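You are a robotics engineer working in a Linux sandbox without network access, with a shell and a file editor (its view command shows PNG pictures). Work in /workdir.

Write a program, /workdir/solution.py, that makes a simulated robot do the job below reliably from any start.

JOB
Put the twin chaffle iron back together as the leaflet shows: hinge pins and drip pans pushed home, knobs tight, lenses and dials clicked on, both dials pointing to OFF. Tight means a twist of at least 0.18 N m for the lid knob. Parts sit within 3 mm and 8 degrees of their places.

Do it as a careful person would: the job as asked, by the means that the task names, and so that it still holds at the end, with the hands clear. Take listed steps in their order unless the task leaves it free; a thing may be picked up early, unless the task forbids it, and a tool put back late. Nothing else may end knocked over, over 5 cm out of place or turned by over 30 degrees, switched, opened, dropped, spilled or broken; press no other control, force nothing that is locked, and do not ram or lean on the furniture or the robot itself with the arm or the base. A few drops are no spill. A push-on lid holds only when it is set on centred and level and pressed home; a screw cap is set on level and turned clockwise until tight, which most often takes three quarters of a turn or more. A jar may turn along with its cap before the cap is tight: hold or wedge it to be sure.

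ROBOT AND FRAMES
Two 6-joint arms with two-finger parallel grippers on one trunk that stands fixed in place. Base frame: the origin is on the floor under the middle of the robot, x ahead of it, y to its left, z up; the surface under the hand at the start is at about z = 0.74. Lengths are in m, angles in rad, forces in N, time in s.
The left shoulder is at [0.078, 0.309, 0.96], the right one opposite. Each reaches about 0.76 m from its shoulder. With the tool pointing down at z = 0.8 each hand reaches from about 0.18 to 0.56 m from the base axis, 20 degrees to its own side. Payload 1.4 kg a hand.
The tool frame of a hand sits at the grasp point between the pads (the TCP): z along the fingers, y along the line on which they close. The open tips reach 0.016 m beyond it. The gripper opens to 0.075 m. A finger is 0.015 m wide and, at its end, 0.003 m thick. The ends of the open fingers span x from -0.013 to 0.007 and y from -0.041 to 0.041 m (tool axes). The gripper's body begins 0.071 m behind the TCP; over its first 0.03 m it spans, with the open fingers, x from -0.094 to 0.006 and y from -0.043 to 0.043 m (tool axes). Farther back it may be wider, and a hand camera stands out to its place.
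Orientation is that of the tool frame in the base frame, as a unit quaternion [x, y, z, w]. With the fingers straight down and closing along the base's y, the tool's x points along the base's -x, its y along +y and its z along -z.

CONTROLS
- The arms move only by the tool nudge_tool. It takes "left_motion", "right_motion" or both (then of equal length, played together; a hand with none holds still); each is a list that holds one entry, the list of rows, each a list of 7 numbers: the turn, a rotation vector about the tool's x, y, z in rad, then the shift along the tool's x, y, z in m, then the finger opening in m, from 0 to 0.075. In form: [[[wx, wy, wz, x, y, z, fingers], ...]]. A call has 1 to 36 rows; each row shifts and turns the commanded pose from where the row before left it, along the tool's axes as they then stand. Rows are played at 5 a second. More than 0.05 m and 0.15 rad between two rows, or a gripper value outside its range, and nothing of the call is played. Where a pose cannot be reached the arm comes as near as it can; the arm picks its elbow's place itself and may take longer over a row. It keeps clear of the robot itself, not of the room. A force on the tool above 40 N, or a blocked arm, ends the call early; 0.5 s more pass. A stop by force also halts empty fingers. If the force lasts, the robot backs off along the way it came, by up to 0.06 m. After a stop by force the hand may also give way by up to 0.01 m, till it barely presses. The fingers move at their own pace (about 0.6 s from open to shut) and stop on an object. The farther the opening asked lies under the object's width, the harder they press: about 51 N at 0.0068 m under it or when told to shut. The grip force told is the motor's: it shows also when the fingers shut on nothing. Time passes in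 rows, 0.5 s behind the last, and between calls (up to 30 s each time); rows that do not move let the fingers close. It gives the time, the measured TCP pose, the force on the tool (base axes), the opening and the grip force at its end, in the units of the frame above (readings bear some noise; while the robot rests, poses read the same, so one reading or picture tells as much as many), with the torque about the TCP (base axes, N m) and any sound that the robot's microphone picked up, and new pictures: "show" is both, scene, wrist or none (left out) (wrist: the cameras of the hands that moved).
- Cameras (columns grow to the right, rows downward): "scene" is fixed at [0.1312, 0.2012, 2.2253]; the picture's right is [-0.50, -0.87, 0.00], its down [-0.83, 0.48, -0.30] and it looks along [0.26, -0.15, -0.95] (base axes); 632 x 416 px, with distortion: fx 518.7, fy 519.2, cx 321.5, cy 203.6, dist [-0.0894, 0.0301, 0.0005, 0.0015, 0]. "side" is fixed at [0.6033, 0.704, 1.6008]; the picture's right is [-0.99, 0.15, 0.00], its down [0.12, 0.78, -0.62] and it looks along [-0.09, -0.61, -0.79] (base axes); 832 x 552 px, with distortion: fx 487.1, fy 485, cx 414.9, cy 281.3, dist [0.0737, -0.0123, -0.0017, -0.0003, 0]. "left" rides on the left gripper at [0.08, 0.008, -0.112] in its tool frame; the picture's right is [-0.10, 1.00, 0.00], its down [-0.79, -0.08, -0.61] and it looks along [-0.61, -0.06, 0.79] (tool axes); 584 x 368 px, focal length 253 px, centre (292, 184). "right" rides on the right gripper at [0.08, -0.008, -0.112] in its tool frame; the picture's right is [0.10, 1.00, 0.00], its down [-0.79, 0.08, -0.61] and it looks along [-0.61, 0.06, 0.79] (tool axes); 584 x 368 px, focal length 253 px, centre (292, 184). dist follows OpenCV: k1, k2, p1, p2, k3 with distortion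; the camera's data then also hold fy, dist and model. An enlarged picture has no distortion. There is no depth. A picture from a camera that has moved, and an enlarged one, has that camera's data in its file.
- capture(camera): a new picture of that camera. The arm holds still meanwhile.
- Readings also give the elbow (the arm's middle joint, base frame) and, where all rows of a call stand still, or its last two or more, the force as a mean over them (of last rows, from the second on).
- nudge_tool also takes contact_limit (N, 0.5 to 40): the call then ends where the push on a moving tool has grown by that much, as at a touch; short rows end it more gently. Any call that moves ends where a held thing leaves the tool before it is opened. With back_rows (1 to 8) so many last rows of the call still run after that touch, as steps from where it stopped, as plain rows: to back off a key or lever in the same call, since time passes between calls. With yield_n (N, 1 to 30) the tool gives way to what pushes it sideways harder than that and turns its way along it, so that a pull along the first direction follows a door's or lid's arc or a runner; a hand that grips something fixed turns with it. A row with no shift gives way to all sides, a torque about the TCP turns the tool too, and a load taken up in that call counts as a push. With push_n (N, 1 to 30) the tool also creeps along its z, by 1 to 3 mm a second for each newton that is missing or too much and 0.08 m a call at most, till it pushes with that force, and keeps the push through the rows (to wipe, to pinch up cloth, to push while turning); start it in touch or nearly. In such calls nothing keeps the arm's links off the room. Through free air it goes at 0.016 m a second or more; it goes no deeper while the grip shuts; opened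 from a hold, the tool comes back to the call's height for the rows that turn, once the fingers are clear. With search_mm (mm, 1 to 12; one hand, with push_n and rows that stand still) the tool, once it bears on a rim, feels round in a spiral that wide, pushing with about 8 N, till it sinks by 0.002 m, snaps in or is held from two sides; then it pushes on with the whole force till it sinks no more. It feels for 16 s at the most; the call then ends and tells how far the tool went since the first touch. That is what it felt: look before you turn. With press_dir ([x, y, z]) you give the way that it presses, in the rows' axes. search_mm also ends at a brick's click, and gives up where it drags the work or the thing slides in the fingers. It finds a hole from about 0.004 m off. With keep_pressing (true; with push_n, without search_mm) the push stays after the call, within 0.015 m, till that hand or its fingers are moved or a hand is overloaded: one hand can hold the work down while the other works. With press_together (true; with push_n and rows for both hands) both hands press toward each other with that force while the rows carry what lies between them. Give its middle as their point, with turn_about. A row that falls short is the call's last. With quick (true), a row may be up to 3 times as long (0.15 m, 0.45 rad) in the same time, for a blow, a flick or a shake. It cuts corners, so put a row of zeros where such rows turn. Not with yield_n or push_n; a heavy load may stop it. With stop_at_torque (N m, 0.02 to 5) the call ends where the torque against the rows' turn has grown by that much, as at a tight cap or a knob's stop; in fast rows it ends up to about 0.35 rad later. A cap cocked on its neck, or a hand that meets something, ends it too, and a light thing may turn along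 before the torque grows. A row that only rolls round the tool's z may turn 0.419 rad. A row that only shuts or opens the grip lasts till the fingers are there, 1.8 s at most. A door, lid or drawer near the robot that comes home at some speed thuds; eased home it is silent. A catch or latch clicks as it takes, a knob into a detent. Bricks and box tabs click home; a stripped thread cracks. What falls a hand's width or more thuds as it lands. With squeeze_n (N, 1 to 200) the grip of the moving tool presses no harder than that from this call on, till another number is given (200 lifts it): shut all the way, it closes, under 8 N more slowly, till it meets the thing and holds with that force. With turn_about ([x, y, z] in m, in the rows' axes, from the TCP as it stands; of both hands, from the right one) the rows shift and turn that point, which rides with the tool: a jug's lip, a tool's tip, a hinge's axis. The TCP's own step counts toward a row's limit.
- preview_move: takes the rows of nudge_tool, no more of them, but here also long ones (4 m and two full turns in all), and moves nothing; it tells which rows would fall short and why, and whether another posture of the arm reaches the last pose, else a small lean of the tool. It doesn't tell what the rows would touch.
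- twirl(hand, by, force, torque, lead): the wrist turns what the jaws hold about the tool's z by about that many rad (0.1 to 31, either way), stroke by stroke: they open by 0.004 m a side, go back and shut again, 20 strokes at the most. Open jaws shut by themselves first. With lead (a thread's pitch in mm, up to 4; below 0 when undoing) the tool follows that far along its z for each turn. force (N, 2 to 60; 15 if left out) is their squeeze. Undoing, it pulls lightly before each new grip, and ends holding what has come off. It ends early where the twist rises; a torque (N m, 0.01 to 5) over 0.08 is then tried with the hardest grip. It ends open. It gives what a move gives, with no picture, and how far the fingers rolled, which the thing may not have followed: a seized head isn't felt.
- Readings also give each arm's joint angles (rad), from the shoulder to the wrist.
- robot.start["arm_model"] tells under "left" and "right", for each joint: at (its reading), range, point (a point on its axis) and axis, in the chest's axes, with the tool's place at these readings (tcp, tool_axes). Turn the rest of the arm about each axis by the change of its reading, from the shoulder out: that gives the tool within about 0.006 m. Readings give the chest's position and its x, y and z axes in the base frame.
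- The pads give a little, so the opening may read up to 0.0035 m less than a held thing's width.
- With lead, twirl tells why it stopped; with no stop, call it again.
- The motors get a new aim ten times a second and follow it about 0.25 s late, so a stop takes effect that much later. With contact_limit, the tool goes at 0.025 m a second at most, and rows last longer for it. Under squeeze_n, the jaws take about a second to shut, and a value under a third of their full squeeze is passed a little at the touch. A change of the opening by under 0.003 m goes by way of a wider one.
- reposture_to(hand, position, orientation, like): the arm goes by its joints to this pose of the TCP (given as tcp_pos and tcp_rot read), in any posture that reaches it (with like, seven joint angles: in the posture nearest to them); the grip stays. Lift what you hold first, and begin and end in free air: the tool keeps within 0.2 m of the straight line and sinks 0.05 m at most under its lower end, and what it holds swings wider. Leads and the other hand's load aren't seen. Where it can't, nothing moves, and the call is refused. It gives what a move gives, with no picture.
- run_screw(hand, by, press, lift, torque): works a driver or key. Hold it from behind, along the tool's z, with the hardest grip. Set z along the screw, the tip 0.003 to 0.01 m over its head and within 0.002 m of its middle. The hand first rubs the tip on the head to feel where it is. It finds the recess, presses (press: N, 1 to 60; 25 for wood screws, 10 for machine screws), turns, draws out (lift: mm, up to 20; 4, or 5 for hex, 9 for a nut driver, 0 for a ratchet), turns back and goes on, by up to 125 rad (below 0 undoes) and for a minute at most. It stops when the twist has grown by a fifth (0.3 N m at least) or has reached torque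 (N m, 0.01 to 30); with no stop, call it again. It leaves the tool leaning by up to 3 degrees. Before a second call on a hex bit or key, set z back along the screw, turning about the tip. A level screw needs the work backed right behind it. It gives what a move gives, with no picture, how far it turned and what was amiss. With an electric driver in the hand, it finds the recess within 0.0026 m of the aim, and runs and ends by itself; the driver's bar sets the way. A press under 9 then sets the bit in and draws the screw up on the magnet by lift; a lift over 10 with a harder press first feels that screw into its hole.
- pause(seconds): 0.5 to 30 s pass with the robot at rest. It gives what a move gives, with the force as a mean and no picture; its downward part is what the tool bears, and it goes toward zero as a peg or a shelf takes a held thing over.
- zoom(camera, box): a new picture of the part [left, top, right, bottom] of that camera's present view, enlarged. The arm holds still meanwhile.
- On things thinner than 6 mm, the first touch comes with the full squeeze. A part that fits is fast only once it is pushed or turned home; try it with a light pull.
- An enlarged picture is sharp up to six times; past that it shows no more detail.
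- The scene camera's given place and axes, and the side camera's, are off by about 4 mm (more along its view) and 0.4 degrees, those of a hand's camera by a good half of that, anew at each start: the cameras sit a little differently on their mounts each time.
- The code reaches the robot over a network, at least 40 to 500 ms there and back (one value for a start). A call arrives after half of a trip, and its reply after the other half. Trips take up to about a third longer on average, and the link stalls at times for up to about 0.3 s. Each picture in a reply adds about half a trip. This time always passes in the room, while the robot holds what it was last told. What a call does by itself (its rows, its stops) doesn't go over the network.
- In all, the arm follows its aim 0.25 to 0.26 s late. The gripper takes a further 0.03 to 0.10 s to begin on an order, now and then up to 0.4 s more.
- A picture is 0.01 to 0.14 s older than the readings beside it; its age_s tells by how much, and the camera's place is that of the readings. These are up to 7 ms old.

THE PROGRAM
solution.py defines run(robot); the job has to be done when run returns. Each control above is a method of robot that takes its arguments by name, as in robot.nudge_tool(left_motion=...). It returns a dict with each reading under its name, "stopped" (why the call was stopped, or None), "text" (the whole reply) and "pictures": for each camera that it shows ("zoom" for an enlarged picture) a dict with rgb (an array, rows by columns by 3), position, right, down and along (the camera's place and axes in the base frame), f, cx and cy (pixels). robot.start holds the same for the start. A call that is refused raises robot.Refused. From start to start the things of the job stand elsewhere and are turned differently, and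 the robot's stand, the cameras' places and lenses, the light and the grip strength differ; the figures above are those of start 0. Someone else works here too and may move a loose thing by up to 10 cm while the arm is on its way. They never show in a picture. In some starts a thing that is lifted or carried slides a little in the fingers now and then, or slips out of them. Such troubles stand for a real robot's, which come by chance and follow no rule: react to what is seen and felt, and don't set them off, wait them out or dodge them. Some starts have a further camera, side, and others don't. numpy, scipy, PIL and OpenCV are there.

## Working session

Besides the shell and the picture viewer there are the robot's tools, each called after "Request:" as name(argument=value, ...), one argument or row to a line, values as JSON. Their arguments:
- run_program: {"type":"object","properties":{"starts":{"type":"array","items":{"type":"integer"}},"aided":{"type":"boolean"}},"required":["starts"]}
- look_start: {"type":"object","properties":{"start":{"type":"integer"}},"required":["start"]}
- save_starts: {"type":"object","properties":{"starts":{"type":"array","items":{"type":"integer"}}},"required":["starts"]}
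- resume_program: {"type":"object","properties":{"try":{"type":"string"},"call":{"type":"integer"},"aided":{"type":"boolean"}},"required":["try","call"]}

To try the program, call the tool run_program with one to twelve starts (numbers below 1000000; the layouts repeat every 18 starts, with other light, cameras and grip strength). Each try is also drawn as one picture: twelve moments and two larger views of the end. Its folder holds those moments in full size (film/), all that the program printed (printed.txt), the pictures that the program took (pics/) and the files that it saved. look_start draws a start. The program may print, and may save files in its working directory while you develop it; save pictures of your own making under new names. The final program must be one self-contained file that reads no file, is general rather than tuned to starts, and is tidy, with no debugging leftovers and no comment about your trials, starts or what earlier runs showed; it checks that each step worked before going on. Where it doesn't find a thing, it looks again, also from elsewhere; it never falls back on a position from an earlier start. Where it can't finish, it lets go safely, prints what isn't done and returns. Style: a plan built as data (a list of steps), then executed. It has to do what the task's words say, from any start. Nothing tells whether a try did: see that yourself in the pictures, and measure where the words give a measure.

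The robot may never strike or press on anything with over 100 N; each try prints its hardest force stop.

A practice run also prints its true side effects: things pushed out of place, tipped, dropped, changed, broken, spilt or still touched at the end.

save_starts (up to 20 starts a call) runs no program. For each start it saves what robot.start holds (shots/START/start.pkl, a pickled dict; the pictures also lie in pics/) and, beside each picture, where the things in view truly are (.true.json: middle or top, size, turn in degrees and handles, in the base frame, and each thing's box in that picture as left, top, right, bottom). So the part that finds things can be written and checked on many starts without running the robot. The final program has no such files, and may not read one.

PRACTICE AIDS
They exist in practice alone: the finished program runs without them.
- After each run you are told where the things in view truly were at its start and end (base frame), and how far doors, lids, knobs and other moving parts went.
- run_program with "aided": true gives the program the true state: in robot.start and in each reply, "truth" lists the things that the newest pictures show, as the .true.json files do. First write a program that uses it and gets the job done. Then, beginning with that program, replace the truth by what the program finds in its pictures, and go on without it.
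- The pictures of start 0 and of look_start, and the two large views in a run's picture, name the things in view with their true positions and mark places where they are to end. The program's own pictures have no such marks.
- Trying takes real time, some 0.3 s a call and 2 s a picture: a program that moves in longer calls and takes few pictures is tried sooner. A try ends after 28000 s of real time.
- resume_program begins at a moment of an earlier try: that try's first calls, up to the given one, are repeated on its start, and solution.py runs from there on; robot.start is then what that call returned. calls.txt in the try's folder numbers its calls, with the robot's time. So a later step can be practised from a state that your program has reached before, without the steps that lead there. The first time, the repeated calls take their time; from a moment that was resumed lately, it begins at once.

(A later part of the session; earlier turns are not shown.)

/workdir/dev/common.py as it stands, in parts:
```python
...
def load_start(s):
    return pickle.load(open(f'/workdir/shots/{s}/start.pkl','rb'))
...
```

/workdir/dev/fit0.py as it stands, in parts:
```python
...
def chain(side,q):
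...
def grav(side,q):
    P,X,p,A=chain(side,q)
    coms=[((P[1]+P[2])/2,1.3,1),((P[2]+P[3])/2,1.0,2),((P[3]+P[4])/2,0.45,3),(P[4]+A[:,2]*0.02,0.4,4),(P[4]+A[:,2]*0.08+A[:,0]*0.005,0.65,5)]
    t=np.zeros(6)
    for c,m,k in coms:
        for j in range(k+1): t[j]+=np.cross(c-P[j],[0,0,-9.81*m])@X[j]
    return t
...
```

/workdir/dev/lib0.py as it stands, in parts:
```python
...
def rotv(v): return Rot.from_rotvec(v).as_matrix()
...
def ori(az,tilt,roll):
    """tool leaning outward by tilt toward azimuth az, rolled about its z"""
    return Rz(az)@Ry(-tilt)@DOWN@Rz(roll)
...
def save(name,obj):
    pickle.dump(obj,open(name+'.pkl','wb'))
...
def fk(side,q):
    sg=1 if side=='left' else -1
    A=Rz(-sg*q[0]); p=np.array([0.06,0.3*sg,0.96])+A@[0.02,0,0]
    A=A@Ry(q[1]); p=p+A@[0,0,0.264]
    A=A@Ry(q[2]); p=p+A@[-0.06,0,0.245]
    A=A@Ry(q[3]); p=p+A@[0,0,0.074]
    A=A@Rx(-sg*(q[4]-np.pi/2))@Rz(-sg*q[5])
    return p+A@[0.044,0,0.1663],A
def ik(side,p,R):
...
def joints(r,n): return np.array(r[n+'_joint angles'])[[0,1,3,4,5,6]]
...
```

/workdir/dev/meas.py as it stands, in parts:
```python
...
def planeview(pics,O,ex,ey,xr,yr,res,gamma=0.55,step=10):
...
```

View /tmp/a.png

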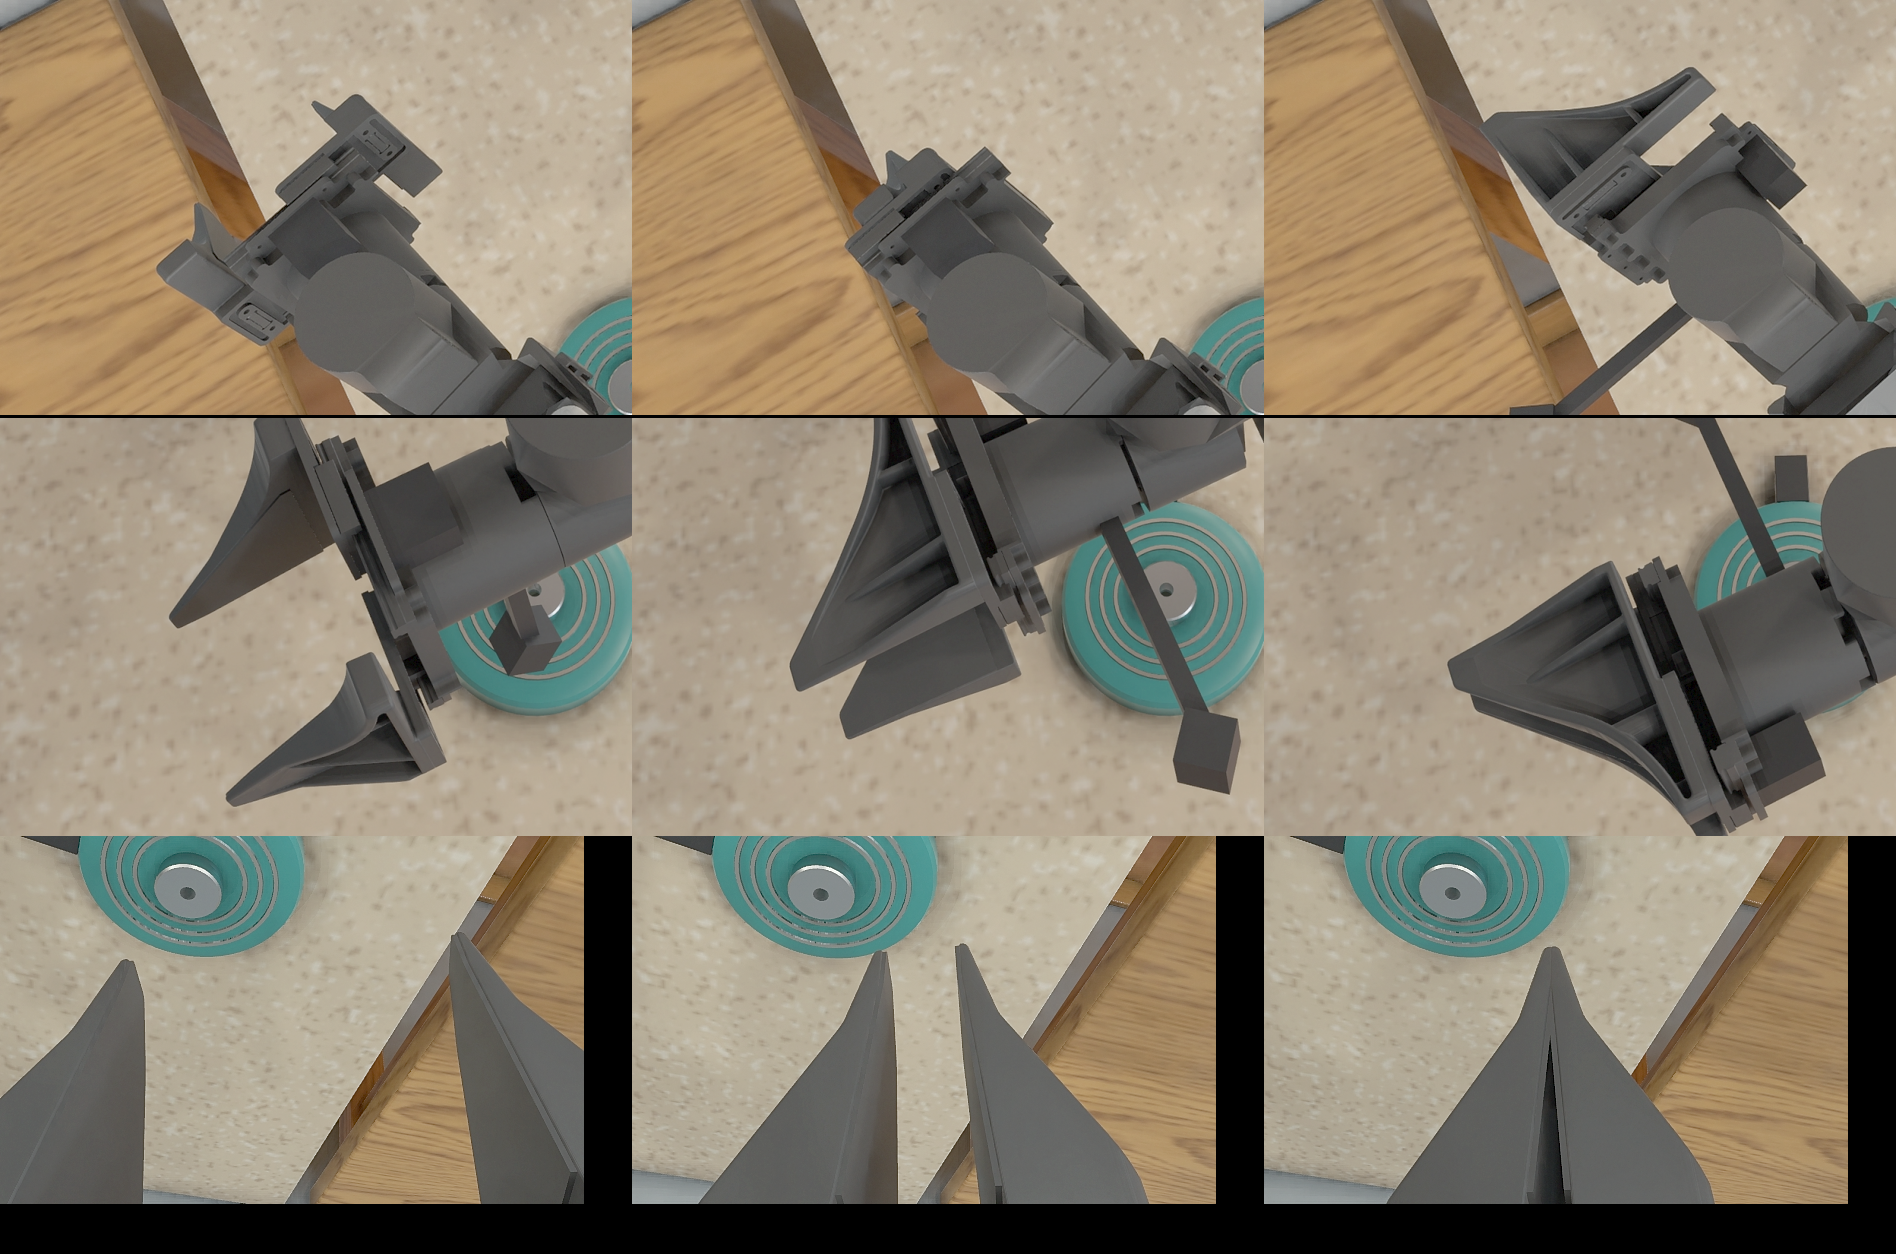

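```bash
cd /workdir/dev; cat > fr.py <<'EOF'
from lib0 import *
import cv2
exec(open('fit0.py').read().split('for run in')[0])
log=pickle.load(open('../runs/006_start2/fr.pkl','rb'))
img=np.full((4*220,6*300,3),255,np.uint8)
for a,side in enumerate(('left','right')):
  for b,part in enumerate((0,70)):
    E=[];T=[];Q=[]
    for qs,n,h,r in log[part:part+70]:
        q=joints(r,side); P,X,p,A=chain(side,q); J=np.vstack([np.cross(X,p-P).T,X.T])
        T.append(J.T@np.r_[r[side+'_wrist_force'],r[side+'_moment']]); E.append(q-qs[side]); Q.append(q)
    E=np.array(E);T=np.array(T);Q=np.array(Q)
    print(side,part,'K',np.array([np.polyfit(E[:,j],T[:,j],1) for j in range(6)]).T.round(2).tolist(),'grav',grav(side,Q[0]).round(2))
    for j in range(6):
        ox,oy=j*300+150,(a*2+b)*220+110; cv2.line(img,(ox-140,oy),(ox+140,oy),(200,200,200))
        pts=np.c_[ox+(Q[:40,j]-Q[:40,j].mean())*4000,oy-E[:40,j]*4000].astype(np.int32)
        cv2.polylines(img,[pts],False,(0,0,255))
        for p in pts: cv2.circle(img,tuple(int(v) for v in p),2,(0,0,0),-1)
        for i in range(41,70):
            d=Q[i,j]-Q[i-1,j]
            if abs(d)>0.003: cv2.circle(img,(int(ox+np.clip((Q[i,j]-Q[:40,j].mean())*4000,-145,145)),int(oy-E[i,j]*4000)),3,(255,0,0) if d>0 else (0,160,0),-1 if abs(d)>0.03 else 1)
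Image.fromarray(img).save('/tmp/a.png')
from meas import planeview
out,W=pickle.load(open('../runs/006_start0/F.pkl','rb'))
ims=[]
r=W[0][0]; p=np.array(r['left_tcp_pos']); R=Rot.from_quat(r['left_tcp_rot']).as_matrix()
pic=r['pictures']['left']; print((pic['position']-p)@R)
for sg in (1,-1): ims.append(planeview([pic,W[0][1]],p+R[:,1]*sg*0.0375,R[:,0],-R[:,2],(-100,30),(-30,80),0.2,0.5,5))
Image.fromarray(np.hstack(ims)).save('/tmp/b.png')
EOF
python3 fr.py
```

```text
left 0 K [[28.85, 11.23, 36.6, -0.15, -7.74, 5.06], [-0.05, -0.01, -0.05, -0.03, 0.01, 0.0]] grav [ 0.    8.44  4.69 -0.04 -0.01 -0.  ]
left 70 K [[35.89, 7.29, 47.43, -7.41, -2.77, 4.01], [-0.06, 0.04, 0.27, 0.16, 0.0, 0.0]] grav [ 0.   11.2   5.62  0.69 -0.02  0.  ]
right 0 K [[17.68, 14.31, 60.73, 3.26, -2.71, 5.08], [-0.01, 0.08, -0.18, 0.02, -0.0, 0.0]] grav [ 0.    8.48  4.7  -0.04  0.01  0.  ]
right 70 K [[29.9, -1.09, 59.15, 12.43, -1.14, 3.22], [0.04, 0.08, -0.46, 0.06, -0.02, 0.01]] grav [ 0.   11.12  5.62  0.69  0.02 -0.  ]
[ 0.0785  0.0081 -0.1123]
```

View /tmp/a.png

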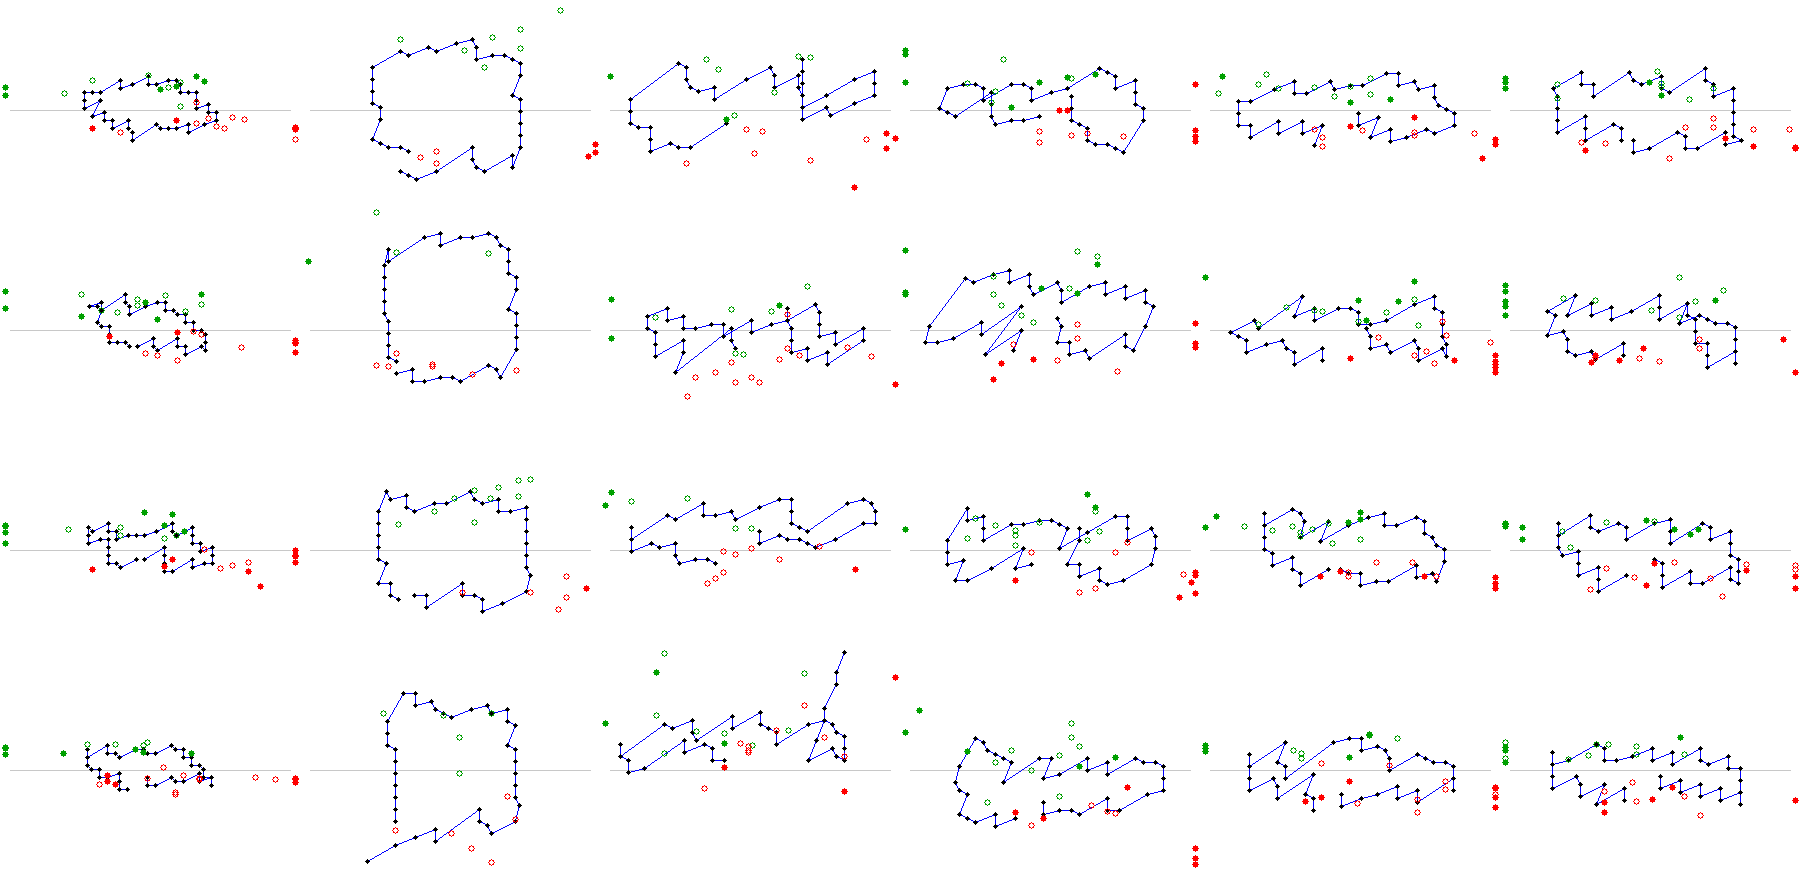

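View /tmp/b.png

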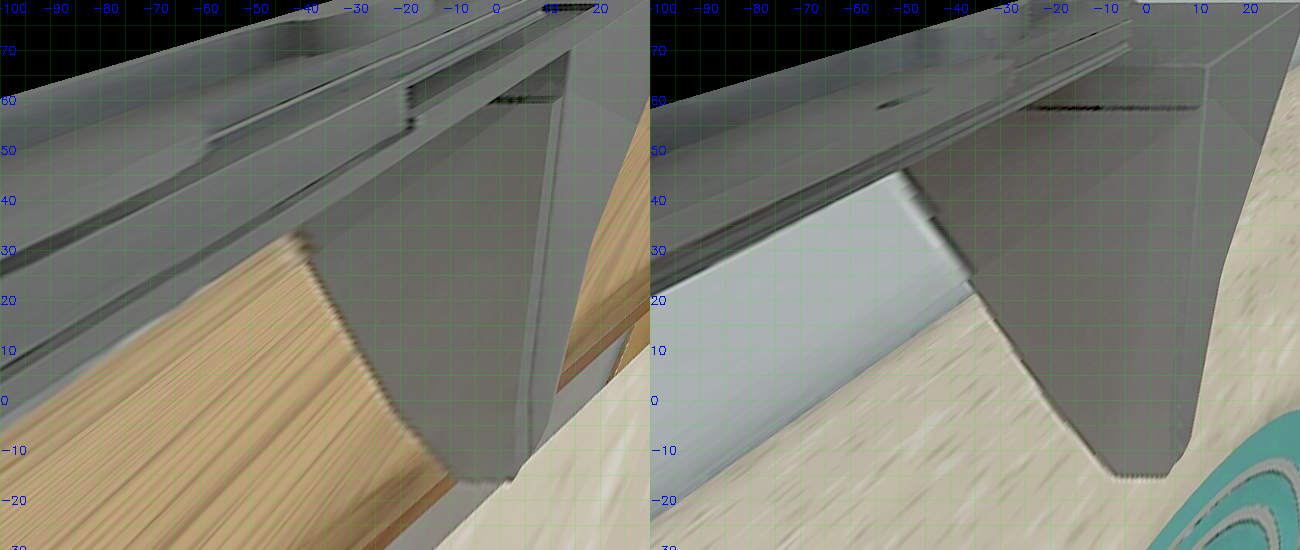

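```bash
cd /workdir/dev; cat > k.py <<'EOF'
from lib0 import *
import re
exec(open('fit0.py').read().split('for run in')[0])
for run,R0 in (('006_start1',ori(0.2,0.55,0)),('005_start1',ori(0,0.35,0))):
  for l in open(f'../runs/{run}/printed.txt'):
    if not l.startswith('push') or 'stopped' in l: continue
    g=[np.array([float(x) for x in re.split('[ ,]+',s.strip())]) for s in re.findall(r'\[([^\]]*)\]',l)]
    p,e,dr,F,M=g; R=rotv(np.radians(dr))@R0
    q=ik('right',p,R); qc=ik('right',p-e*1e-3,R0)
    P,X,pp,A=chain('right',q); J=np.vstack([np.cross(X,p-P).T,X.T])
    print((q-qc).round(3),(J.T@np.r_[F,M]).round(2),(J.T@np.r_[F,M]/(q-qc)).round(0))
EOF
python3 k.py
```

```text
[ 0.002 -0.021  0.019  0.002 -0.001  0.007] [-0.11 -0.38  1.1   0.74  0.06  0.04] [-45.  18.  56. 415. -44.   5.]
[ 0.012 -0.047  0.022  0.082  0.002  0.011] [ 0.89 -2.43  1.51  1.54 -0.2   0.09] [ 72.  52.  68.  19. -85.   8.]
[ 0.018 -0.067  0.02   0.163 -0.004  0.013] [ 1.33 -3.85  1.73  2.26 -0.28  0.07] [74. 58. 84. 14. 75.  5.]
[ 0.022 -0.084  0.019  0.24  -0.013  0.015] [ 1.57 -5.17  1.78  2.96 -0.38  0.14] [71. 62. 93. 12. 28.  9.]
[ 0.026 -0.101  0.025  0.305 -0.021  0.017] [ 1.66 -7.2   1.05  3.39 -0.4   0.08] [64. 71. 42. 11. 18.  5.]
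[ 0.029 -0.109  0.02   0.379 -0.033  0.016] [ 1.66 -7.91  1.37  4.31 -0.49  0.08] [58. 73. 67. 11. 15.  5.]
[ 0.032 -0.118  0.022  0.445 -0.041  0.017] [ 2.08 -8.35  1.31  4.86 -0.64  0.11] [64. 71. 61. 11. 16.  7.]
[-0.007 -0.011 -0.004  0.008 -0.005 -0.004] [-0.14 -0.38 -0.61 -0.34  0.04 -0.01] [ 21.  36. 164. -44.  -9.   3.]
[-0.005 -0.011  0.003  0.005 -0.005 -0.004] [-0.28 -0.14  0.45  0.45  0.1  -0.08] [ 56.  13. 136.  97. -19.  19.]
[-0.013 -0.014  0.012 -0.001  0.011 -0.009] [-0.89  0.53  1.46  1.    0.29 -0.15] [   70.   -38.   122. -1882.    26.    18.]
[-0.02  -0.012  0.01   0.009  0.032 -0.013] [-1.34  0.54  1.33  0.9   0.41 -0.16] [ 68. -44. 136. 106.  13.  13.]
[-0.028 -0.015  0.016  0.008  0.049 -0.022] [-2.25  0.5   1.4   0.97  0.74 -0.3 ] [ 79. -33.  86. 118.  15.  14.]
[-0.035 -0.012  0.01   0.022  0.071 -0.028] [-2.56  0.72  1.69  1.14  0.83 -0.31] [ 73. -60. 177.  51.  12.  11.]
[-0.043 -0.014  0.015  0.024  0.09  -0.034] [-3.25  0.71  1.38  0.9   1.04 -0.35] [ 76. -49.  90.  38.  12.  10.]
[-0.05  -0.013  0.012  0.036  0.11  -0.041] [-3.87  0.13  1.11  0.92  1.31 -0.46] [ 77. -10.  90.  26.  12.  11.]
```

```bash
cd /workdir/dev; cat > t.py <<'EOF'
from lib0 import *
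from common import *
for s in range(4):
  d=load_start(s)
  for n in ('left','right'):
    m=d['arm_model'][n]; R=np.array(m['tool_axes']).T; p=np.array(d[n+'_tcp_pos']); c=d['pictures'][n]
    print(s,n,(c['position']-p)@R,c['right']@R,c['along']@R)
D=pickle.load(open('../runs/004_start0/D.pkl','rb'))
for n,p,R,r in D['poses'][:5]:
    q=joints(r,n); p,R=fk(n,q); c=r['pictures'][n]
    print(((np.array(r[n+'_tcp_pos'])-p)*1e3).round(1),(c['position']-r[n+'_tcp_pos'])@R,c['right']@R,c['along']@R)
ims=[]
for s in range(6):
  d=load_start(s)
  ims.append(np.hstack([cv2.resize(d['pictures'][n]['rgb'][130:190,200:390],None,fx=3,fy=3,interpolation=cv2.INTER_CUBIC) for n in ('left','right')]))
Image.fromarray(np.vstack(ims)).save('/tmp/a.png')
out,W=pickle.load(open('../runs/006_start0/F.pkl','rb'))
a=W[0][0]['pictures']['left']; z=W[0][1]; k=z['f']/a['f']
u,v=np.meshgrid(np.arange(584)+0.5,np.arange(368)+0.5)
up=cv2.remap(a['rgb'],((u-z['cx'])/k+a['cx']-0.5).astype('f4'),((v-z['cy'])/k+a['cy']-0.5).astype('f4'),cv2.INTER_CUBIC)
g=lambda x:cv2.GaussianBlur(x.mean(2).astype('f4'),(0,0),2)
print(k,z['cx'],z['cy'],z['rgb'].shape,cv2.findTransformECC(g(up)[:367],g(z['rgb'])[:367],np.eye(2,3,dtype='f4'),cv2.MOTION_AFFINE))
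EOF
python3 t.py
```

```text
0 left [ 0.0788  0.0082 -0.1123] [-0.0964  0.9954  0.0006] [-0.6089 -0.0595  0.791 ]
0 right [ 0.0802 -0.0077 -0.1116] [0.0985 0.9952 0.0001] [-0.6088  0.0602  0.7911]
1 left [ 0.0787  0.0077 -0.1122] [-0.0981  0.9951 -0.0008] [-0.6097 -0.0594  0.7905]
1 right [ 0.0797 -0.0071 -0.112 ] [ 0.0968  0.9954 -0.0009] [-0.6095  0.06    0.7905]
2 left [ 0.0788  0.0077 -0.1123] [-0.0979  0.9952  0.0004] [-0.6092 -0.0602  0.7908]
2 right [ 0.0798 -0.0073 -0.1113] [0.0973 0.9952 0.0005] [-0.6093  0.0592  0.7907]
3 left [ 0.0792  0.0086 -0.1121] [-0.0981  0.9951 -0.0009] [-0.6099 -0.0594  0.7902]
3 right [ 0.08   -0.0076 -0.1114] [ 0.0968  0.9953 -0.0004] [-0.6098  0.0597  0.7903]
[-0.6 -0.1 -0.8] [ 0.0787  0.0086 -0.1122] [-0.0964  0.9954  0.001 ] [-0.6073 -0.0596  0.7924]
[ 0.2  0.3 -0.3] [ 0.0805  0.0076 -0.1122] [-0.0957  0.9953  0.0009] [-0.6097 -0.0593  0.7904]
[-0.4 -0.5  0.2] [ 0.0803  0.0078 -0.1121] [-0.097   0.9953 -0.0008] [-0.6094 -0.0588  0.7907]
[-0.1  0.   0.1] [ 0.0801  0.0085 -0.1122] [-0.0957  0.9954  0.0006] [-0.609 -0.059  0.791]
[-0.3  0.  -0. ] [ 0.0795  0.0086 -0.1122] [-0.0956  0.9954  0.0009] [-0.6084 -0.0592  0.7914]
2.4865612648221345 293.2 189.0 (368, 584, 3) (0.9981413467802286, array([[ 0.9997,  0.0002,  0.0057],
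       [-0.0001,  0.9986,  0.1177]], dtype=float32))
```

View /tmp/a.png

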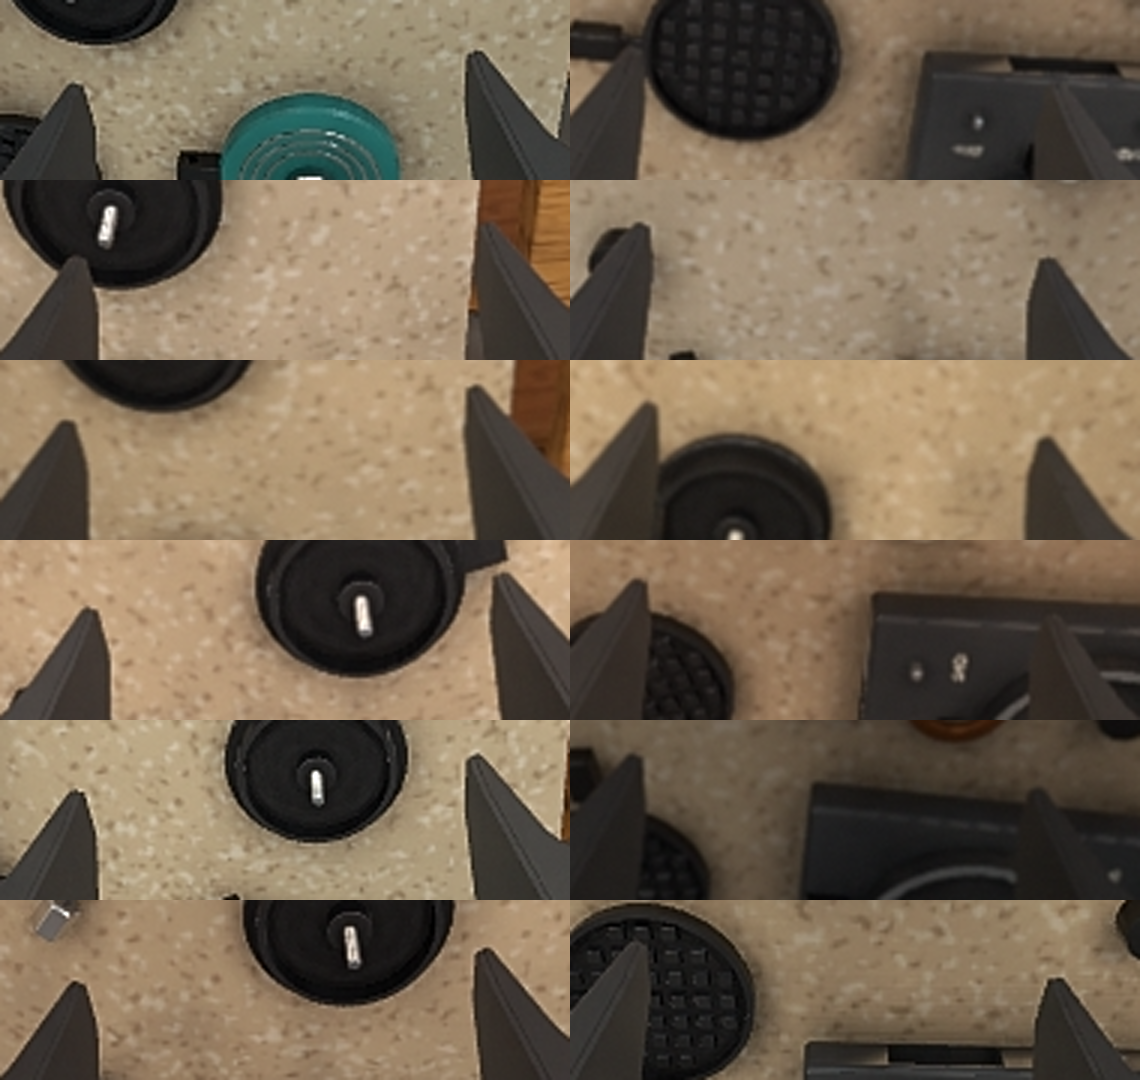

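```bash
mkdir -p /workdir/src; cd /workdir/src; cat > a_geom.py <<'EOF'
"""Puts the twin chaffle iron together as its leaflet shows.

The scene camera maps the table top and finds the parts. The speckles of that map and the
edges of the iron tell each hand camera where it truly is, which corrects the arms' readings.
Every part is measured in the fingers, set in place by feel, and looked at afterwards.
"""
import math
from dataclasses import dataclass, field

import cv2
import numpy as np

cv2.setNumThreads(1)

MM = 1e-3
DEG = math.pi / 180
TABLE = 0.74
UP = np.array([0.0, 0.0, 1.0])


class Setback(Exception):
    """A move or a check did not come off; the step may be tried anew."""


# ---------------------------------------------------------------- poses

def unit(v):
    v = np.asarray(v, float)
    return v / np.maximum(np.linalg.norm(v, axis=-1, keepdims=True), 1e-12)


def wrap(angle):
    return (angle + math.pi) % (2 * math.pi) - math.pi


def rotation(vector):
    return cv2.Rodrigues(np.asarray(vector, float).reshape(3, 1))[0]


def rotation_vector(matrix):
    sine = 0.5 * np.array([matrix[2, 1] - matrix[1, 2], matrix[0, 2] - matrix[2, 0], matrix[1, 0] - matrix[0, 1]])
    size, cosine = np.linalg.norm(sine), 0.5 * (np.trace(matrix) - 1)
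    if cosine < -0.9:
        return cv2.Rodrigues(np.ascontiguousarray(matrix))[0].ravel()
    return sine * (math.atan2(size, cosine) / size if size > 1e-12 else 1.0)


def turn(axis, angle):
    """4 x 4 turns about the x, y or z axis (0, 1, 2), for one angle or an array of them."""
    angle = np.asarray(angle, float)
    out = np.zeros(angle.shape + (4, 4))
    i, j = (axis + 1) % 3, (axis + 2) % 3
    out[..., axis, axis] = out[..., 3, 3] = 1
    out[..., i, i] = out[..., j, j] = np.cos(angle)
    out[..., j, i] = np.sin(angle)
    out[..., i, j] = -out[..., j, i]
    return out


def shift(x, y=None, z=None):
    out = np.eye(4)
    out[:3, 3] = x if y is None else (x, y, z)
    return out


def flat_pose(x, y, z, yaw):
    return shift(x, y, z) @ turn(2, yaw)


def inverse(pose):
    out = np.eye(4)
    out[:3, :3] = pose[:3, :3].T
    out[:3, 3] = -pose[:3, :3].T @ pose[:3, 3]
    return out


def apply(pose, points):
    return np.asarray(points, float) @ pose[:3, :3].T + pose[:3, 3]


def yaw_of(pose):
    return math.atan2(pose[1, 0] - pose[0, 1], pose[0, 0] + pose[1, 1])


def tilt_of(pose):
    return math.acos(min(1.0, max(-1.0, pose[2, 2])))


def twisted(pose, twist):
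    """The pose shifted by twist[:3] and turned about its own origin by twist[3:], in outer axes."""
    out = pose.copy()
    out[:3, :3] = rotation(twist[3:]) @ pose[:3, :3]
    out[:3, 3] += twist[:3]
    return out


def twist_between(start, end):
    return np.r_[end[:3, 3] - start[:3, 3], rotation_vector(end[:3, :3] @ start[:3, :3].T)]


def lever(arms):
    """Matrices that take a twist about an origin to the motion of points at these offsets."""
    arms = np.asarray(arms, float)
    out = np.zeros(arms.shape[:-1] + (3, 6))
    for i in range(3):
        j, k = (i + 1) % 3, (i + 2) % 3
        out[..., i, i] = 1
        out[..., i, 3 + j] = arms[..., k]
        out[..., i, 3 + k] = -arms[..., j]
    return out


def carry_twist(offset):
    """Takes a twist about one origin to the same motion about an origin at this offset."""
    out = np.eye(6)
    out[:3] = lever(offset)
    return out


def spread(shift_mm, turn_deg, axes=None):
    """Covariance of a twist with these standard deviations along and about the given axes."""
    sd = np.r_[np.broadcast_to(shift_mm, 3) * MM, np.broadcast_to(turn_deg, 3) * DEG]
    frame = np.kron(np.eye(2), np.eye(3) if axes is None else axes[:3, :3])
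    return frame @ np.diag(sd ** 2) @ frame.T


def line(start, end, steps):
    twist = twist_between(start, end)
    return [twisted(start, twist * (i + 1) / steps) for i in range(steps)]


# ---------------------------------------------------------------- arm kinematics

JOINT_LOW = np.array([-2.583, -1.535, 0.035, -1.535, 0.035, -2.059])
JOINT_HIGH = np.array([3.019, 2.059, 3.054, 1.535, 3.106, 2.059])
UPPER_ARM, FOREARM, ELBOW_BEND = 0.264, math.hypot(0.245, 0.06), math.atan2(0.06, 0.245)
WRIST_LINK, TOOL_OFFSET = 0.074, np.array([0.044, 0.0, 0.1663])
LINK_OFFSETS = [shift(0.02, 0, 0), shift(0, 0, UPPER_ARM), shift(-0.06, 0, 0.245), shift(0, 0, WRIST_LINK),
                np.eye(4), shift(TOOL_OFFSET)]
JOINT_AXES = (2, 1, 1, 1, 0, 2)
POINTING_DOWN = np.diag([-1.0, 1.0, -1.0, 1.0])


def shoulder(side):
    """Side is 1 for the left arm and -1 for the right."""
    return np.array([0.06, 0.3 * side, 0.96])


def chain(side, joints):
    """Tool pose, joint positions and joint axes."""
    signs = (-side, 1, 1, 1, -side, -side)
    pose, points, axes = shift(shoulder(side)), np.zeros((6, 3)), np.zeros((6, 3))
    for i, axis in enumerate(JOINT_AXES):
        points[i], axes[i] = pose[:3, 3], signs[i] * pose[:3, axis]
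        pose = pose @ turn(axis, signs[i] * (joints[i] - (math.pi / 2 if i == 4 else 0))) @ LINK_OFFSETS[i]
    return pose, points, axes


def jacobian(points, axes, at):
    return np.vstack([np.cross(axes, at - points).T, axes.T])


def solve_joints(side, poses):
    """Joint angles for one tool pose or an array of them; NaN where it is out of reach."""
    turns = poses[..., :3, :3]
    wrist = poses[..., :3, 3] - turns @ TOOL_OFFSET - shoulder(side)
    swing = np.arctan2(wrist[..., 1], wrist[..., 0])
    local = turn(2, -swing)[..., :3, :3] @ turns
    pitch = np.arctan2(local[..., 0, 2], local[..., 2, 2]) % (2 * math.pi)
    lean = -np.arcsin(np.clip(local[..., 1, 2], -1, 1))
    roll = np.arctan2(local[..., 1, 0], local[..., 1, 1])
    out = np.hypot(wrist[..., 0], wrist[..., 1]) - 0.02 - WRIST_LINK * np.sin(pitch)
    up = wrist[..., 2] - WRIST_LINK * np.cos(pitch)
    cosine = (out ** 2 + up ** 2 - UPPER_ARM ** 2 - FOREARM ** 2) / (2 * UPPER_ARM * FOREARM)
    elbow = np.arccos(np.where(np.abs(cosine) <= 1, cosine, np.nan))
    lift = np.arctan2(out, up) - np.arctan2(FOREARM * np.sin(elbow), UPPER_ARM + FOREARM * np.cos(elbow))
    return np.stack([-side * swing, lift, elbow + ELBOW_BEND, pitch - lift - elbow - ELBOW_BEND,
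                     math.pi / 2 - side * lean, -side * roll], -1)


def joint_room(joints):
    """How far the joints are from their ends and the elbow from straight; negative if beyond."""
    room = np.minimum(joints - JOINT_LOW, JOINT_HIGH - joints).min(-1)
    return np.nan_to_num(np.minimum(room, 0.5 * (joints[..., 2] - ELBOW_BEND - 0.15)), nan=-1.0)


def hand_turn(heading, tilt):
    """Fingers down with the camera at the back, leaning by tilt toward the heading."""
    return turn(2, heading) @ turn(1, -np.asarray(tilt, float)) @ POINTING_DOWN

EOF
cat > c_fit.py <<'EOF'

# ---------------------------------------------------------------- pictures and edge fitting

class View:
    """A picture without distortion and the pose of its camera (axes: right, down, along)."""

    def __init__(self, picture, pose=None):
        self.rgb = np.ascontiguousarray(picture["rgb"], np.uint8)
        self.focal = float(picture["f"])
        self.centre = np.array([picture["cx"], picture["cy"]], float) - 0.5
        self.size = np.array(self.rgb.shape[1::-1])
        self.pose = given_pose(picture) if pose is None else pose

    def project(self, points):
        local = apply(inverse(self.pose), points)
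        depth = np.maximum(local[..., 2], 1e-3)
        return local[..., :2] / depth[..., None] * self.focal + self.centre, depth

    def motion(self, points):
        """Pixels per metre for small moves of the points."""
        pixels, depth = self.project(points)
        axes = self.pose[:3, :3].T
        slope = (pixels - self.centre) / self.focal
        return (axes[:2] - slope[..., None] * axes[2]) * (self.focal / depth)[..., None, None]

    def rays(self, pixels):
        slope = (np.asarray(pixels, float) - self.centre) / self.focal
        return np.concatenate([slope, np.ones(slope.shape[:-1] + (1,))], -1) @ self.pose[:3, :3].T

    def on_plane(self, pixels, height):
        rays = self.rays(pixels)
        return self.pose[:3, 3] + rays * (height - self.pose[2, 3]) / np.minimum(rays[..., 2:], -1e-6)

    def inside(self, pixels, border=0):
        return np.all((pixels >= border) & (pixels <= self.size - 1 - border), -1)


def given_pose(picture):
    axes = np.column_stack([picture[k] for k in ("right", "down", "along")]).astype(float)
    left, _, right = np.linalg.svd(axes)
    pose = shift(np.asarray(picture["position"], float))
    pose[:3, :3] = left @ right
    return pose


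def tone(rgb):
    """Channels in which a step between two dark surfaces counts about as much as between bright ones."""
    root = np.sqrt(rgb.astype(np.float32) + 4)
    return cv2.transform(root, np.array([[0.33, 0.34, 0.33], [0.5, 0, -0.5], [-0.35, 0.7, -0.35]], np.float32))


@dataclass
class Fit:
    """A fitted pose, its covariance, the share of the expected edges that was seen, and their number."""
    pose: np.ndarray
    cover: np.ndarray
    seen: float
    count: int


class EdgeSet:
    """The edges of a shape that one view should show at a pose."""
    HALF_STEP = 0.35

    def __init__(self, view, shape, pose, others):
        eye = view.pose[:3, 3]
        points, tangents, self.weight = shape.edges(apply(inverse(pose), eye))
        self.local = points
        points, tangents = apply(pose, points), tangents @ pose[:3, :3].T
        pixels, depth = view.project(points)
        keep = view.inside(pixels, 3) & (depth > 0.02)
        for solid, place in [(shape, pose), *others]:
            back = inverse(place)
            keep[keep] = ~solid.hides(apply(back, points[keep]), apply(back, eye))
        motion = view.motion(points)
        along = np.einsum("nij,nj->ni", motion, tangents)
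        length = np.linalg.norm(along, axis=1) * depth / view.focal
        keep &= length > 0.2
        along = unit(along[keep])
        self.view, self.local, self.pixels, self.depth = view, self.local[keep], pixels[keep], depth[keep]
        self.weight = self.weight[keep] * np.minimum(length[keep], 1)
        self.along, self.normal = along, along[:, ::-1] * (1, -1)
        self.slope = motion[keep] @ lever(points[keep] - pose[:3, 3])

    def scorer(self, blur, reach):
        """A function that rates twists by how well the edges then lie on steps in the picture."""
        low = np.maximum(self.pixels.min(0) - reach - 4 * blur, 0).astype(int)
        high = np.minimum(self.pixels.max(0) + reach + 4 * blur + 1, self.view.size).astype(int)
        scale = min(1.0, 1.2 / blur)
        crop = tone(self.view.rgb[low[1]:high[1], low[0]:high[0]])
        size = np.maximum(np.round((high - low) * scale).astype(int), 2)
        crop = cv2.GaussianBlur(cv2.resize(crop, tuple(size), interpolation=cv2.INTER_AREA), (0, 0), 0.9)
        du, dv = cv2.Sobel(crop, -1, 1, 0, scale=0.3), cv2.Sobel(crop, -1, 0, 1, scale=0.3)
        tensor = np.dstack([(du * du).sum(2), 2 * (du * dv).sum(2), (dv * dv).sum(2)])
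        pick = slice(None, None, max(1, len(self.pixels) // 160))
        scale = size / (high - low)
        start = ((self.pixels[pick] - low + 0.5) * scale - 0.5).astype(np.float32)
        slope = (self.slope[pick] * scale[:, None]).astype(np.float32)
        nx, ny = self.normal[pick].T
        form = np.stack([nx * nx - ny * ny, 2 * nx * ny, ny * ny - nx * nx], -1).astype(np.float32)
        weight = self.weight[pick] * len(self.pixels) / len(start)

        def rate(twists):
            at = start + (twists.astype(np.float32) @ slope.reshape(-1, 6).T).reshape(len(twists), -1, 2)
            power = np.einsum("snk,nk->sn", cv2.remap(tensor, at, None, cv2.INTER_LINEAR), form)
            step = np.sqrt(np.maximum(power, 0))
            return (step / (step + 2 * self.HALF_STEP)) @ weight
        return rate

    def steps(self, reach):
        """Offsets (pixels along the normals) and strengths of the steps near each edge point."""
        stride = max(0.75, self.view.focal / self.depth.mean() * 0.1 * MM)
        offsets = np.arange(-math.ceil(reach / stride) - 3, math.ceil(reach / stride) + 4) * stride
        line_up = self.pixels[:, None] + offsets[:, None] * self.normal[:, None]
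        profile = 0
        for aside in (-2, -1, 0, 1, 2):
            at = (line_up + aside * stride * self.along[:, None]).astype(np.float32)
            sample = cv2.remap(self.view.rgb, at, None, cv2.INTER_LINEAR, borderMode=cv2.BORDER_REPLICATE)
            profile = profile + 0.2 * sample.astype(np.float32)
        toned = tone(profile)
        step = np.linalg.norm(toned[:, 3:-1] + toned[:, 4:] - toned[:, 1:-3] - toned[:, :-4], axis=2) / 2
        sharp = np.linalg.norm(2 * (profile[:, 3:-1] - profile[:, 1:-3]) + profile[:, 4:] - profile[:, :-4], axis=2)
        before, here, after = sharp[:, :-2], sharp[:, 1:-1], sharp[:, 2:]
        peak = (here > before) & (here >= after)
        fine = 0.5 * (before - after) / np.minimum(before - 2 * here + after, -1e-6)
        step = step[:, 1:-1]
        return offsets[3:-3] + np.where(peak, fine, 0) * stride, peak * step ** 2 / (step ** 2 + self.HALF_STEP ** 2)


def search_pose(sets, cover, pose_offset):
    """The twist within the prior that lays the edges best on the pictures, found by sampling."""
    random = np.random.default_rng(0)
    values, vectors = np.linalg.eigh(cover)
    root = vectors * np.sqrt(np.maximum(values, 0))
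    centre = np.linalg.lstsq(root, pose_offset, rcond=None)[0]
    total = sum(s.weight.sum() for s in sets)
    reaches = [np.sqrt((np.einsum("nij,jk->nik", s.slope, root) ** 2).sum((1, 2))).mean() for s in sets]
    best, width = np.zeros((1, 6)) + centre, 1.2
    for share in (0.25, 0.12, 0.06):
        raters = [s.scorer(max(1.0, r * share), 3 * r) for s, r in zip(sets, reaches)]
        for _ in range(2):
            draws = np.vstack([best, best[random.integers(len(best), size=300)] + width * random.normal(size=(300, 6))])
            score = sum(rate(draws @ root.T) for rate in raters) / total - 0.002 * ((draws - centre) ** 2).sum(1)
            best, width = draws[np.argsort(-score)[:12]], width * 0.55
    return root @ best[0]


def fit_pose(views, shape, prior, cover, others=(), search=True, start=None):
    """Fits a shape's pose to its edges in the views, from a prior pose with this twist covariance."""
    pose = prior if start is None else start
    known = np.linalg.inv(cover)

    def edge_sets():
        sets = [EdgeSet(view, shape, pose, others) for view in views]
        return [s for s in sets if len(s.pixels) >= 4]

    sets = edge_sets()
    if sets and search:
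        pose = twisted(pose, search_pose(sets, cover, twist_between(pose, prior)))
        sets = edge_sets()
    info, seen, count = known, 0.0, 0
    for gates in ((0.9, 0.7, 0.5), (0.45, 0.3, 0.25, 0.25)):
        if not sets:
            break
        offset, twist, found = twist_between(prior, pose), np.zeros(6), []
        for s in sets:
            per_mm = np.maximum(s.view.focal / s.depth * MM, 2.4)[:, None]
            found.append((np.einsum("ni,nij->nj", s.normal, s.slope), per_mm, *s.steps(2.5 * gates[0] * per_mm.mean())))
        for gate in gates:
            info, pull, hit = known.copy(), -known @ offset, 0.0
            for s, (slope, per_mm, offsets, strength) in zip(sets, found):
                trust = strength * np.exp(-0.5 * ((offsets - (slope @ twist)[:, None]) / (gate * per_mm)) ** 2)
                rows, choice = np.arange(len(trust)), trust.argmax(1)
                weight = s.weight * trust[rows, choice]
                hit += weight.sum()
                weight = weight / (0.3 * per_mm[:, 0]) ** 2
                info += slope.T @ (slope * weight[:, None])
                pull += slope.T @ (weight * offsets[rows, choice])
            twist = np.linalg.solve(info, pull)
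        pose = twisted(pose, twist)
        seen, count = hit / sum(s.weight.sum() for s in sets), sum(len(s.pixels) for s in sets)
        if gates[-1] > 0.25:
            sets = edge_sets()
    return Fit(pose, np.linalg.inv(info), seen, count)

EOF
cat > b_shape_core.py <<'EOF'

# ---------------------------------------------------------------- shapes

class Shape:
    """A thing in its own frame, given in mm: solids that hide and block, and edges that show in pictures."""
    SKIN = 0.35 * MM

    def __init__(self, spacing):
        self.spacing = spacing
        self.tubes, self.blocks, self.corners, self.barrels = [], [], [], []
        self.marks = np.zeros((0, 7))

    def tube(self, x, y, inner, outer, low, high):
        self.tubes.append(np.array([x, y, inner, outer, low, high]) * MM)

    def prism(self, axis, outline, low, high):
        """A convex solid: an outline in the two other axes (in cyclic order), drawn out along this axis."""
        outline = np.array(outline, float)
        order = np.argsort([(axis + 1) % 3, (axis + 2) % 3, axis])
        sides = unit((np.roll(outline, -1, 0) - outline)[:, ::-1] * (1, -1))
        sides *= np.sign((sides * (outline - outline.mean(0))).sum(1))[:, None]
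        normals = np.vstack([np.c_[sides, np.zeros(len(sides))], [0, 0, 1], [0, 0, -1]])[:, order]
        self.blocks.append((normals, np.r_[(sides * outline).sum(1), high, -low] * MM))
        ends = [np.c_[outline, np.full(len(outline), end)][:, order] for end in (low, high)]
        self.corners.append(np.vstack(ends) * MM)
        return ends

    def block(self, xs, ys, zs):
        return self.prism(2, [(xs[0], ys[0]), (xs[1], ys[0]), (xs[1], ys[1]), (xs[0], ys[1])], *zs)

    def mark(self, points, tangents, weight):
        self.marks = np.vstack([self.marks, np.c_[points * MM, tangents, np.full(len(points), weight)]])

    def stroke(self, start, end, weight=1.0):
        start, end = np.array(start, float), np.array(end, float)
        count = max(2, round(np.linalg.norm(end - start) / self.spacing))
        share = (np.arange(count)[:, None] + 0.8) / (count + 0.6)
        self.mark(start + share * (end - start), np.tile(unit(end - start), (count, 1)), weight)

    def frame(self, ends, weight=1.0):
        """Marks all edges of a prism."""
        for i in range(len(ends[0])):
            self.stroke(ends[0][i], ends[1][i], weight)
            for end in ends:
                self.stroke(end[i - 1], end[i], weight)

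    def circle(self, centre, radius, weight=1.0, axis=2):
        count = max(8, round(2 * math.pi * radius / self.spacing))
        angle = np.arange(count) * 2 * math.pi / count
        radial = np.roll(np.c_[np.zeros(count), np.cos(angle), np.sin(angle)], axis, 1)
        self.mark(np.array(centre) + radius * radial, np.cross(np.eye(3)[axis], radial), weight)

    def barrel(self, start, end, radius, end_radius=None, weight=1.0):
        """A round surface whose outline depends on where it is seen from."""
        ends = np.array([start, end], float) * MM
        count = max(2, round(np.linalg.norm(ends[1] - ends[0]) / (self.spacing * MM)))
        self.barrels.append((ends, radius * MM, (radius if end_radius is None else end_radius) * MM, weight, count))

    def rounded(self, centre, radius, fillet, weight=1.0):
        """A rounded rim (a torus about z) whose outline depends on where it is seen from."""
        self.rims = getattr(self, "rims", [])
        self.rims.append((np.array(centre) * MM, radius * MM, fillet * MM, weight, max(8, round(2 * math.pi * (radius + abs(fillet)) / self.spacing))))

    def edges(self, eye):
        marks = [self.marks]
        for (start, end), first, last, weight, count in self.barrels:
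            axis = unit(end - start)
            toward = unit(eye - start - axis * ((eye - start) @ axis))
            sine = min(first / max((eye - start) @ toward, 1e-6), 0.9)
            share = (np.arange(count)[:, None] + 0.8) / (count + 0.6)
            for hand in (1, -1):
                out = hand * np.cross(axis, toward) * math.sqrt(1 - sine ** 2) + toward * sine
                a, b = start + first * out, end + last * out
                marks.append(np.c_[a + share * (b - a), np.tile(np.r_[unit(b - a), weight], (count, 1))])
        for centre, radius, fillet, weight, count in getattr(self, "rims", []):
            angle = np.arange(count) * 2 * math.pi / count
            radial = np.c_[np.cos(angle), np.sin(angle), np.zeros(count)]
            tangent, core = np.cross(UP, radial), centre + radius * radial
            out = unit(np.cross(tangent, eye - core))
            out *= np.sign((out * radial).sum(1, keepdims=True) + 1e-9)
            marks.append(np.c_[core + fillet * out, tangent, np.full(count, weight)])
        marks = np.vstack(marks)
        return marks[:, :3], marks[:, 3:6], marks[:, 6]

    def hides(self, points, eye):
        """Which of the points a solid hides from the eye."""
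        way = eye - points
        way = np.where(np.abs(way) < 1e-9, 1e-9, way)
        hidden = np.zeros(len(points), bool)
        for normals, limits in self.blocks:
            rate = way @ normals.T
            cross = (limits - self.SKIN - points @ normals.T) / np.where(np.abs(rate) < 1e-12, 1e-12, rate)
            hidden |= np.where(rate < 0, cross, 0).max(1, initial=0) < np.where(rate > 0, cross, 1).min(1, initial=1)
        level = (way[:, :2] ** 2).sum(1)
        for x, y, inner, outer, low, high in self.tubes:
            offset = points[:, :2] - (x, y)
            middle = -(offset * way[:, :2]).sum(1) / level
            miss = (offset ** 2).sum(1) / level - middle ** 2
            half = np.sqrt(np.maximum((outer - self.SKIN) ** 2 / level - miss, 0))
            a, b = (low + self.SKIN - points[:, 2]) / way[:, 2], (high - self.SKIN - points[:, 2]) / way[:, 2]
            enter = np.maximum(np.maximum(np.minimum(a, b), middle - half), 0)
            leave = np.minimum(np.minimum(np.maximum(a, b), middle + half), 1)
            bore = np.sqrt(np.maximum((inner + self.SKIN) ** 2 / level - miss, 0)) * (inner > 0)
            hidden |= (enter < leave) & ((enter < middle - bore) | (leave > middle + bore))
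        return hidden

EOF
```

```text
(no output)
```

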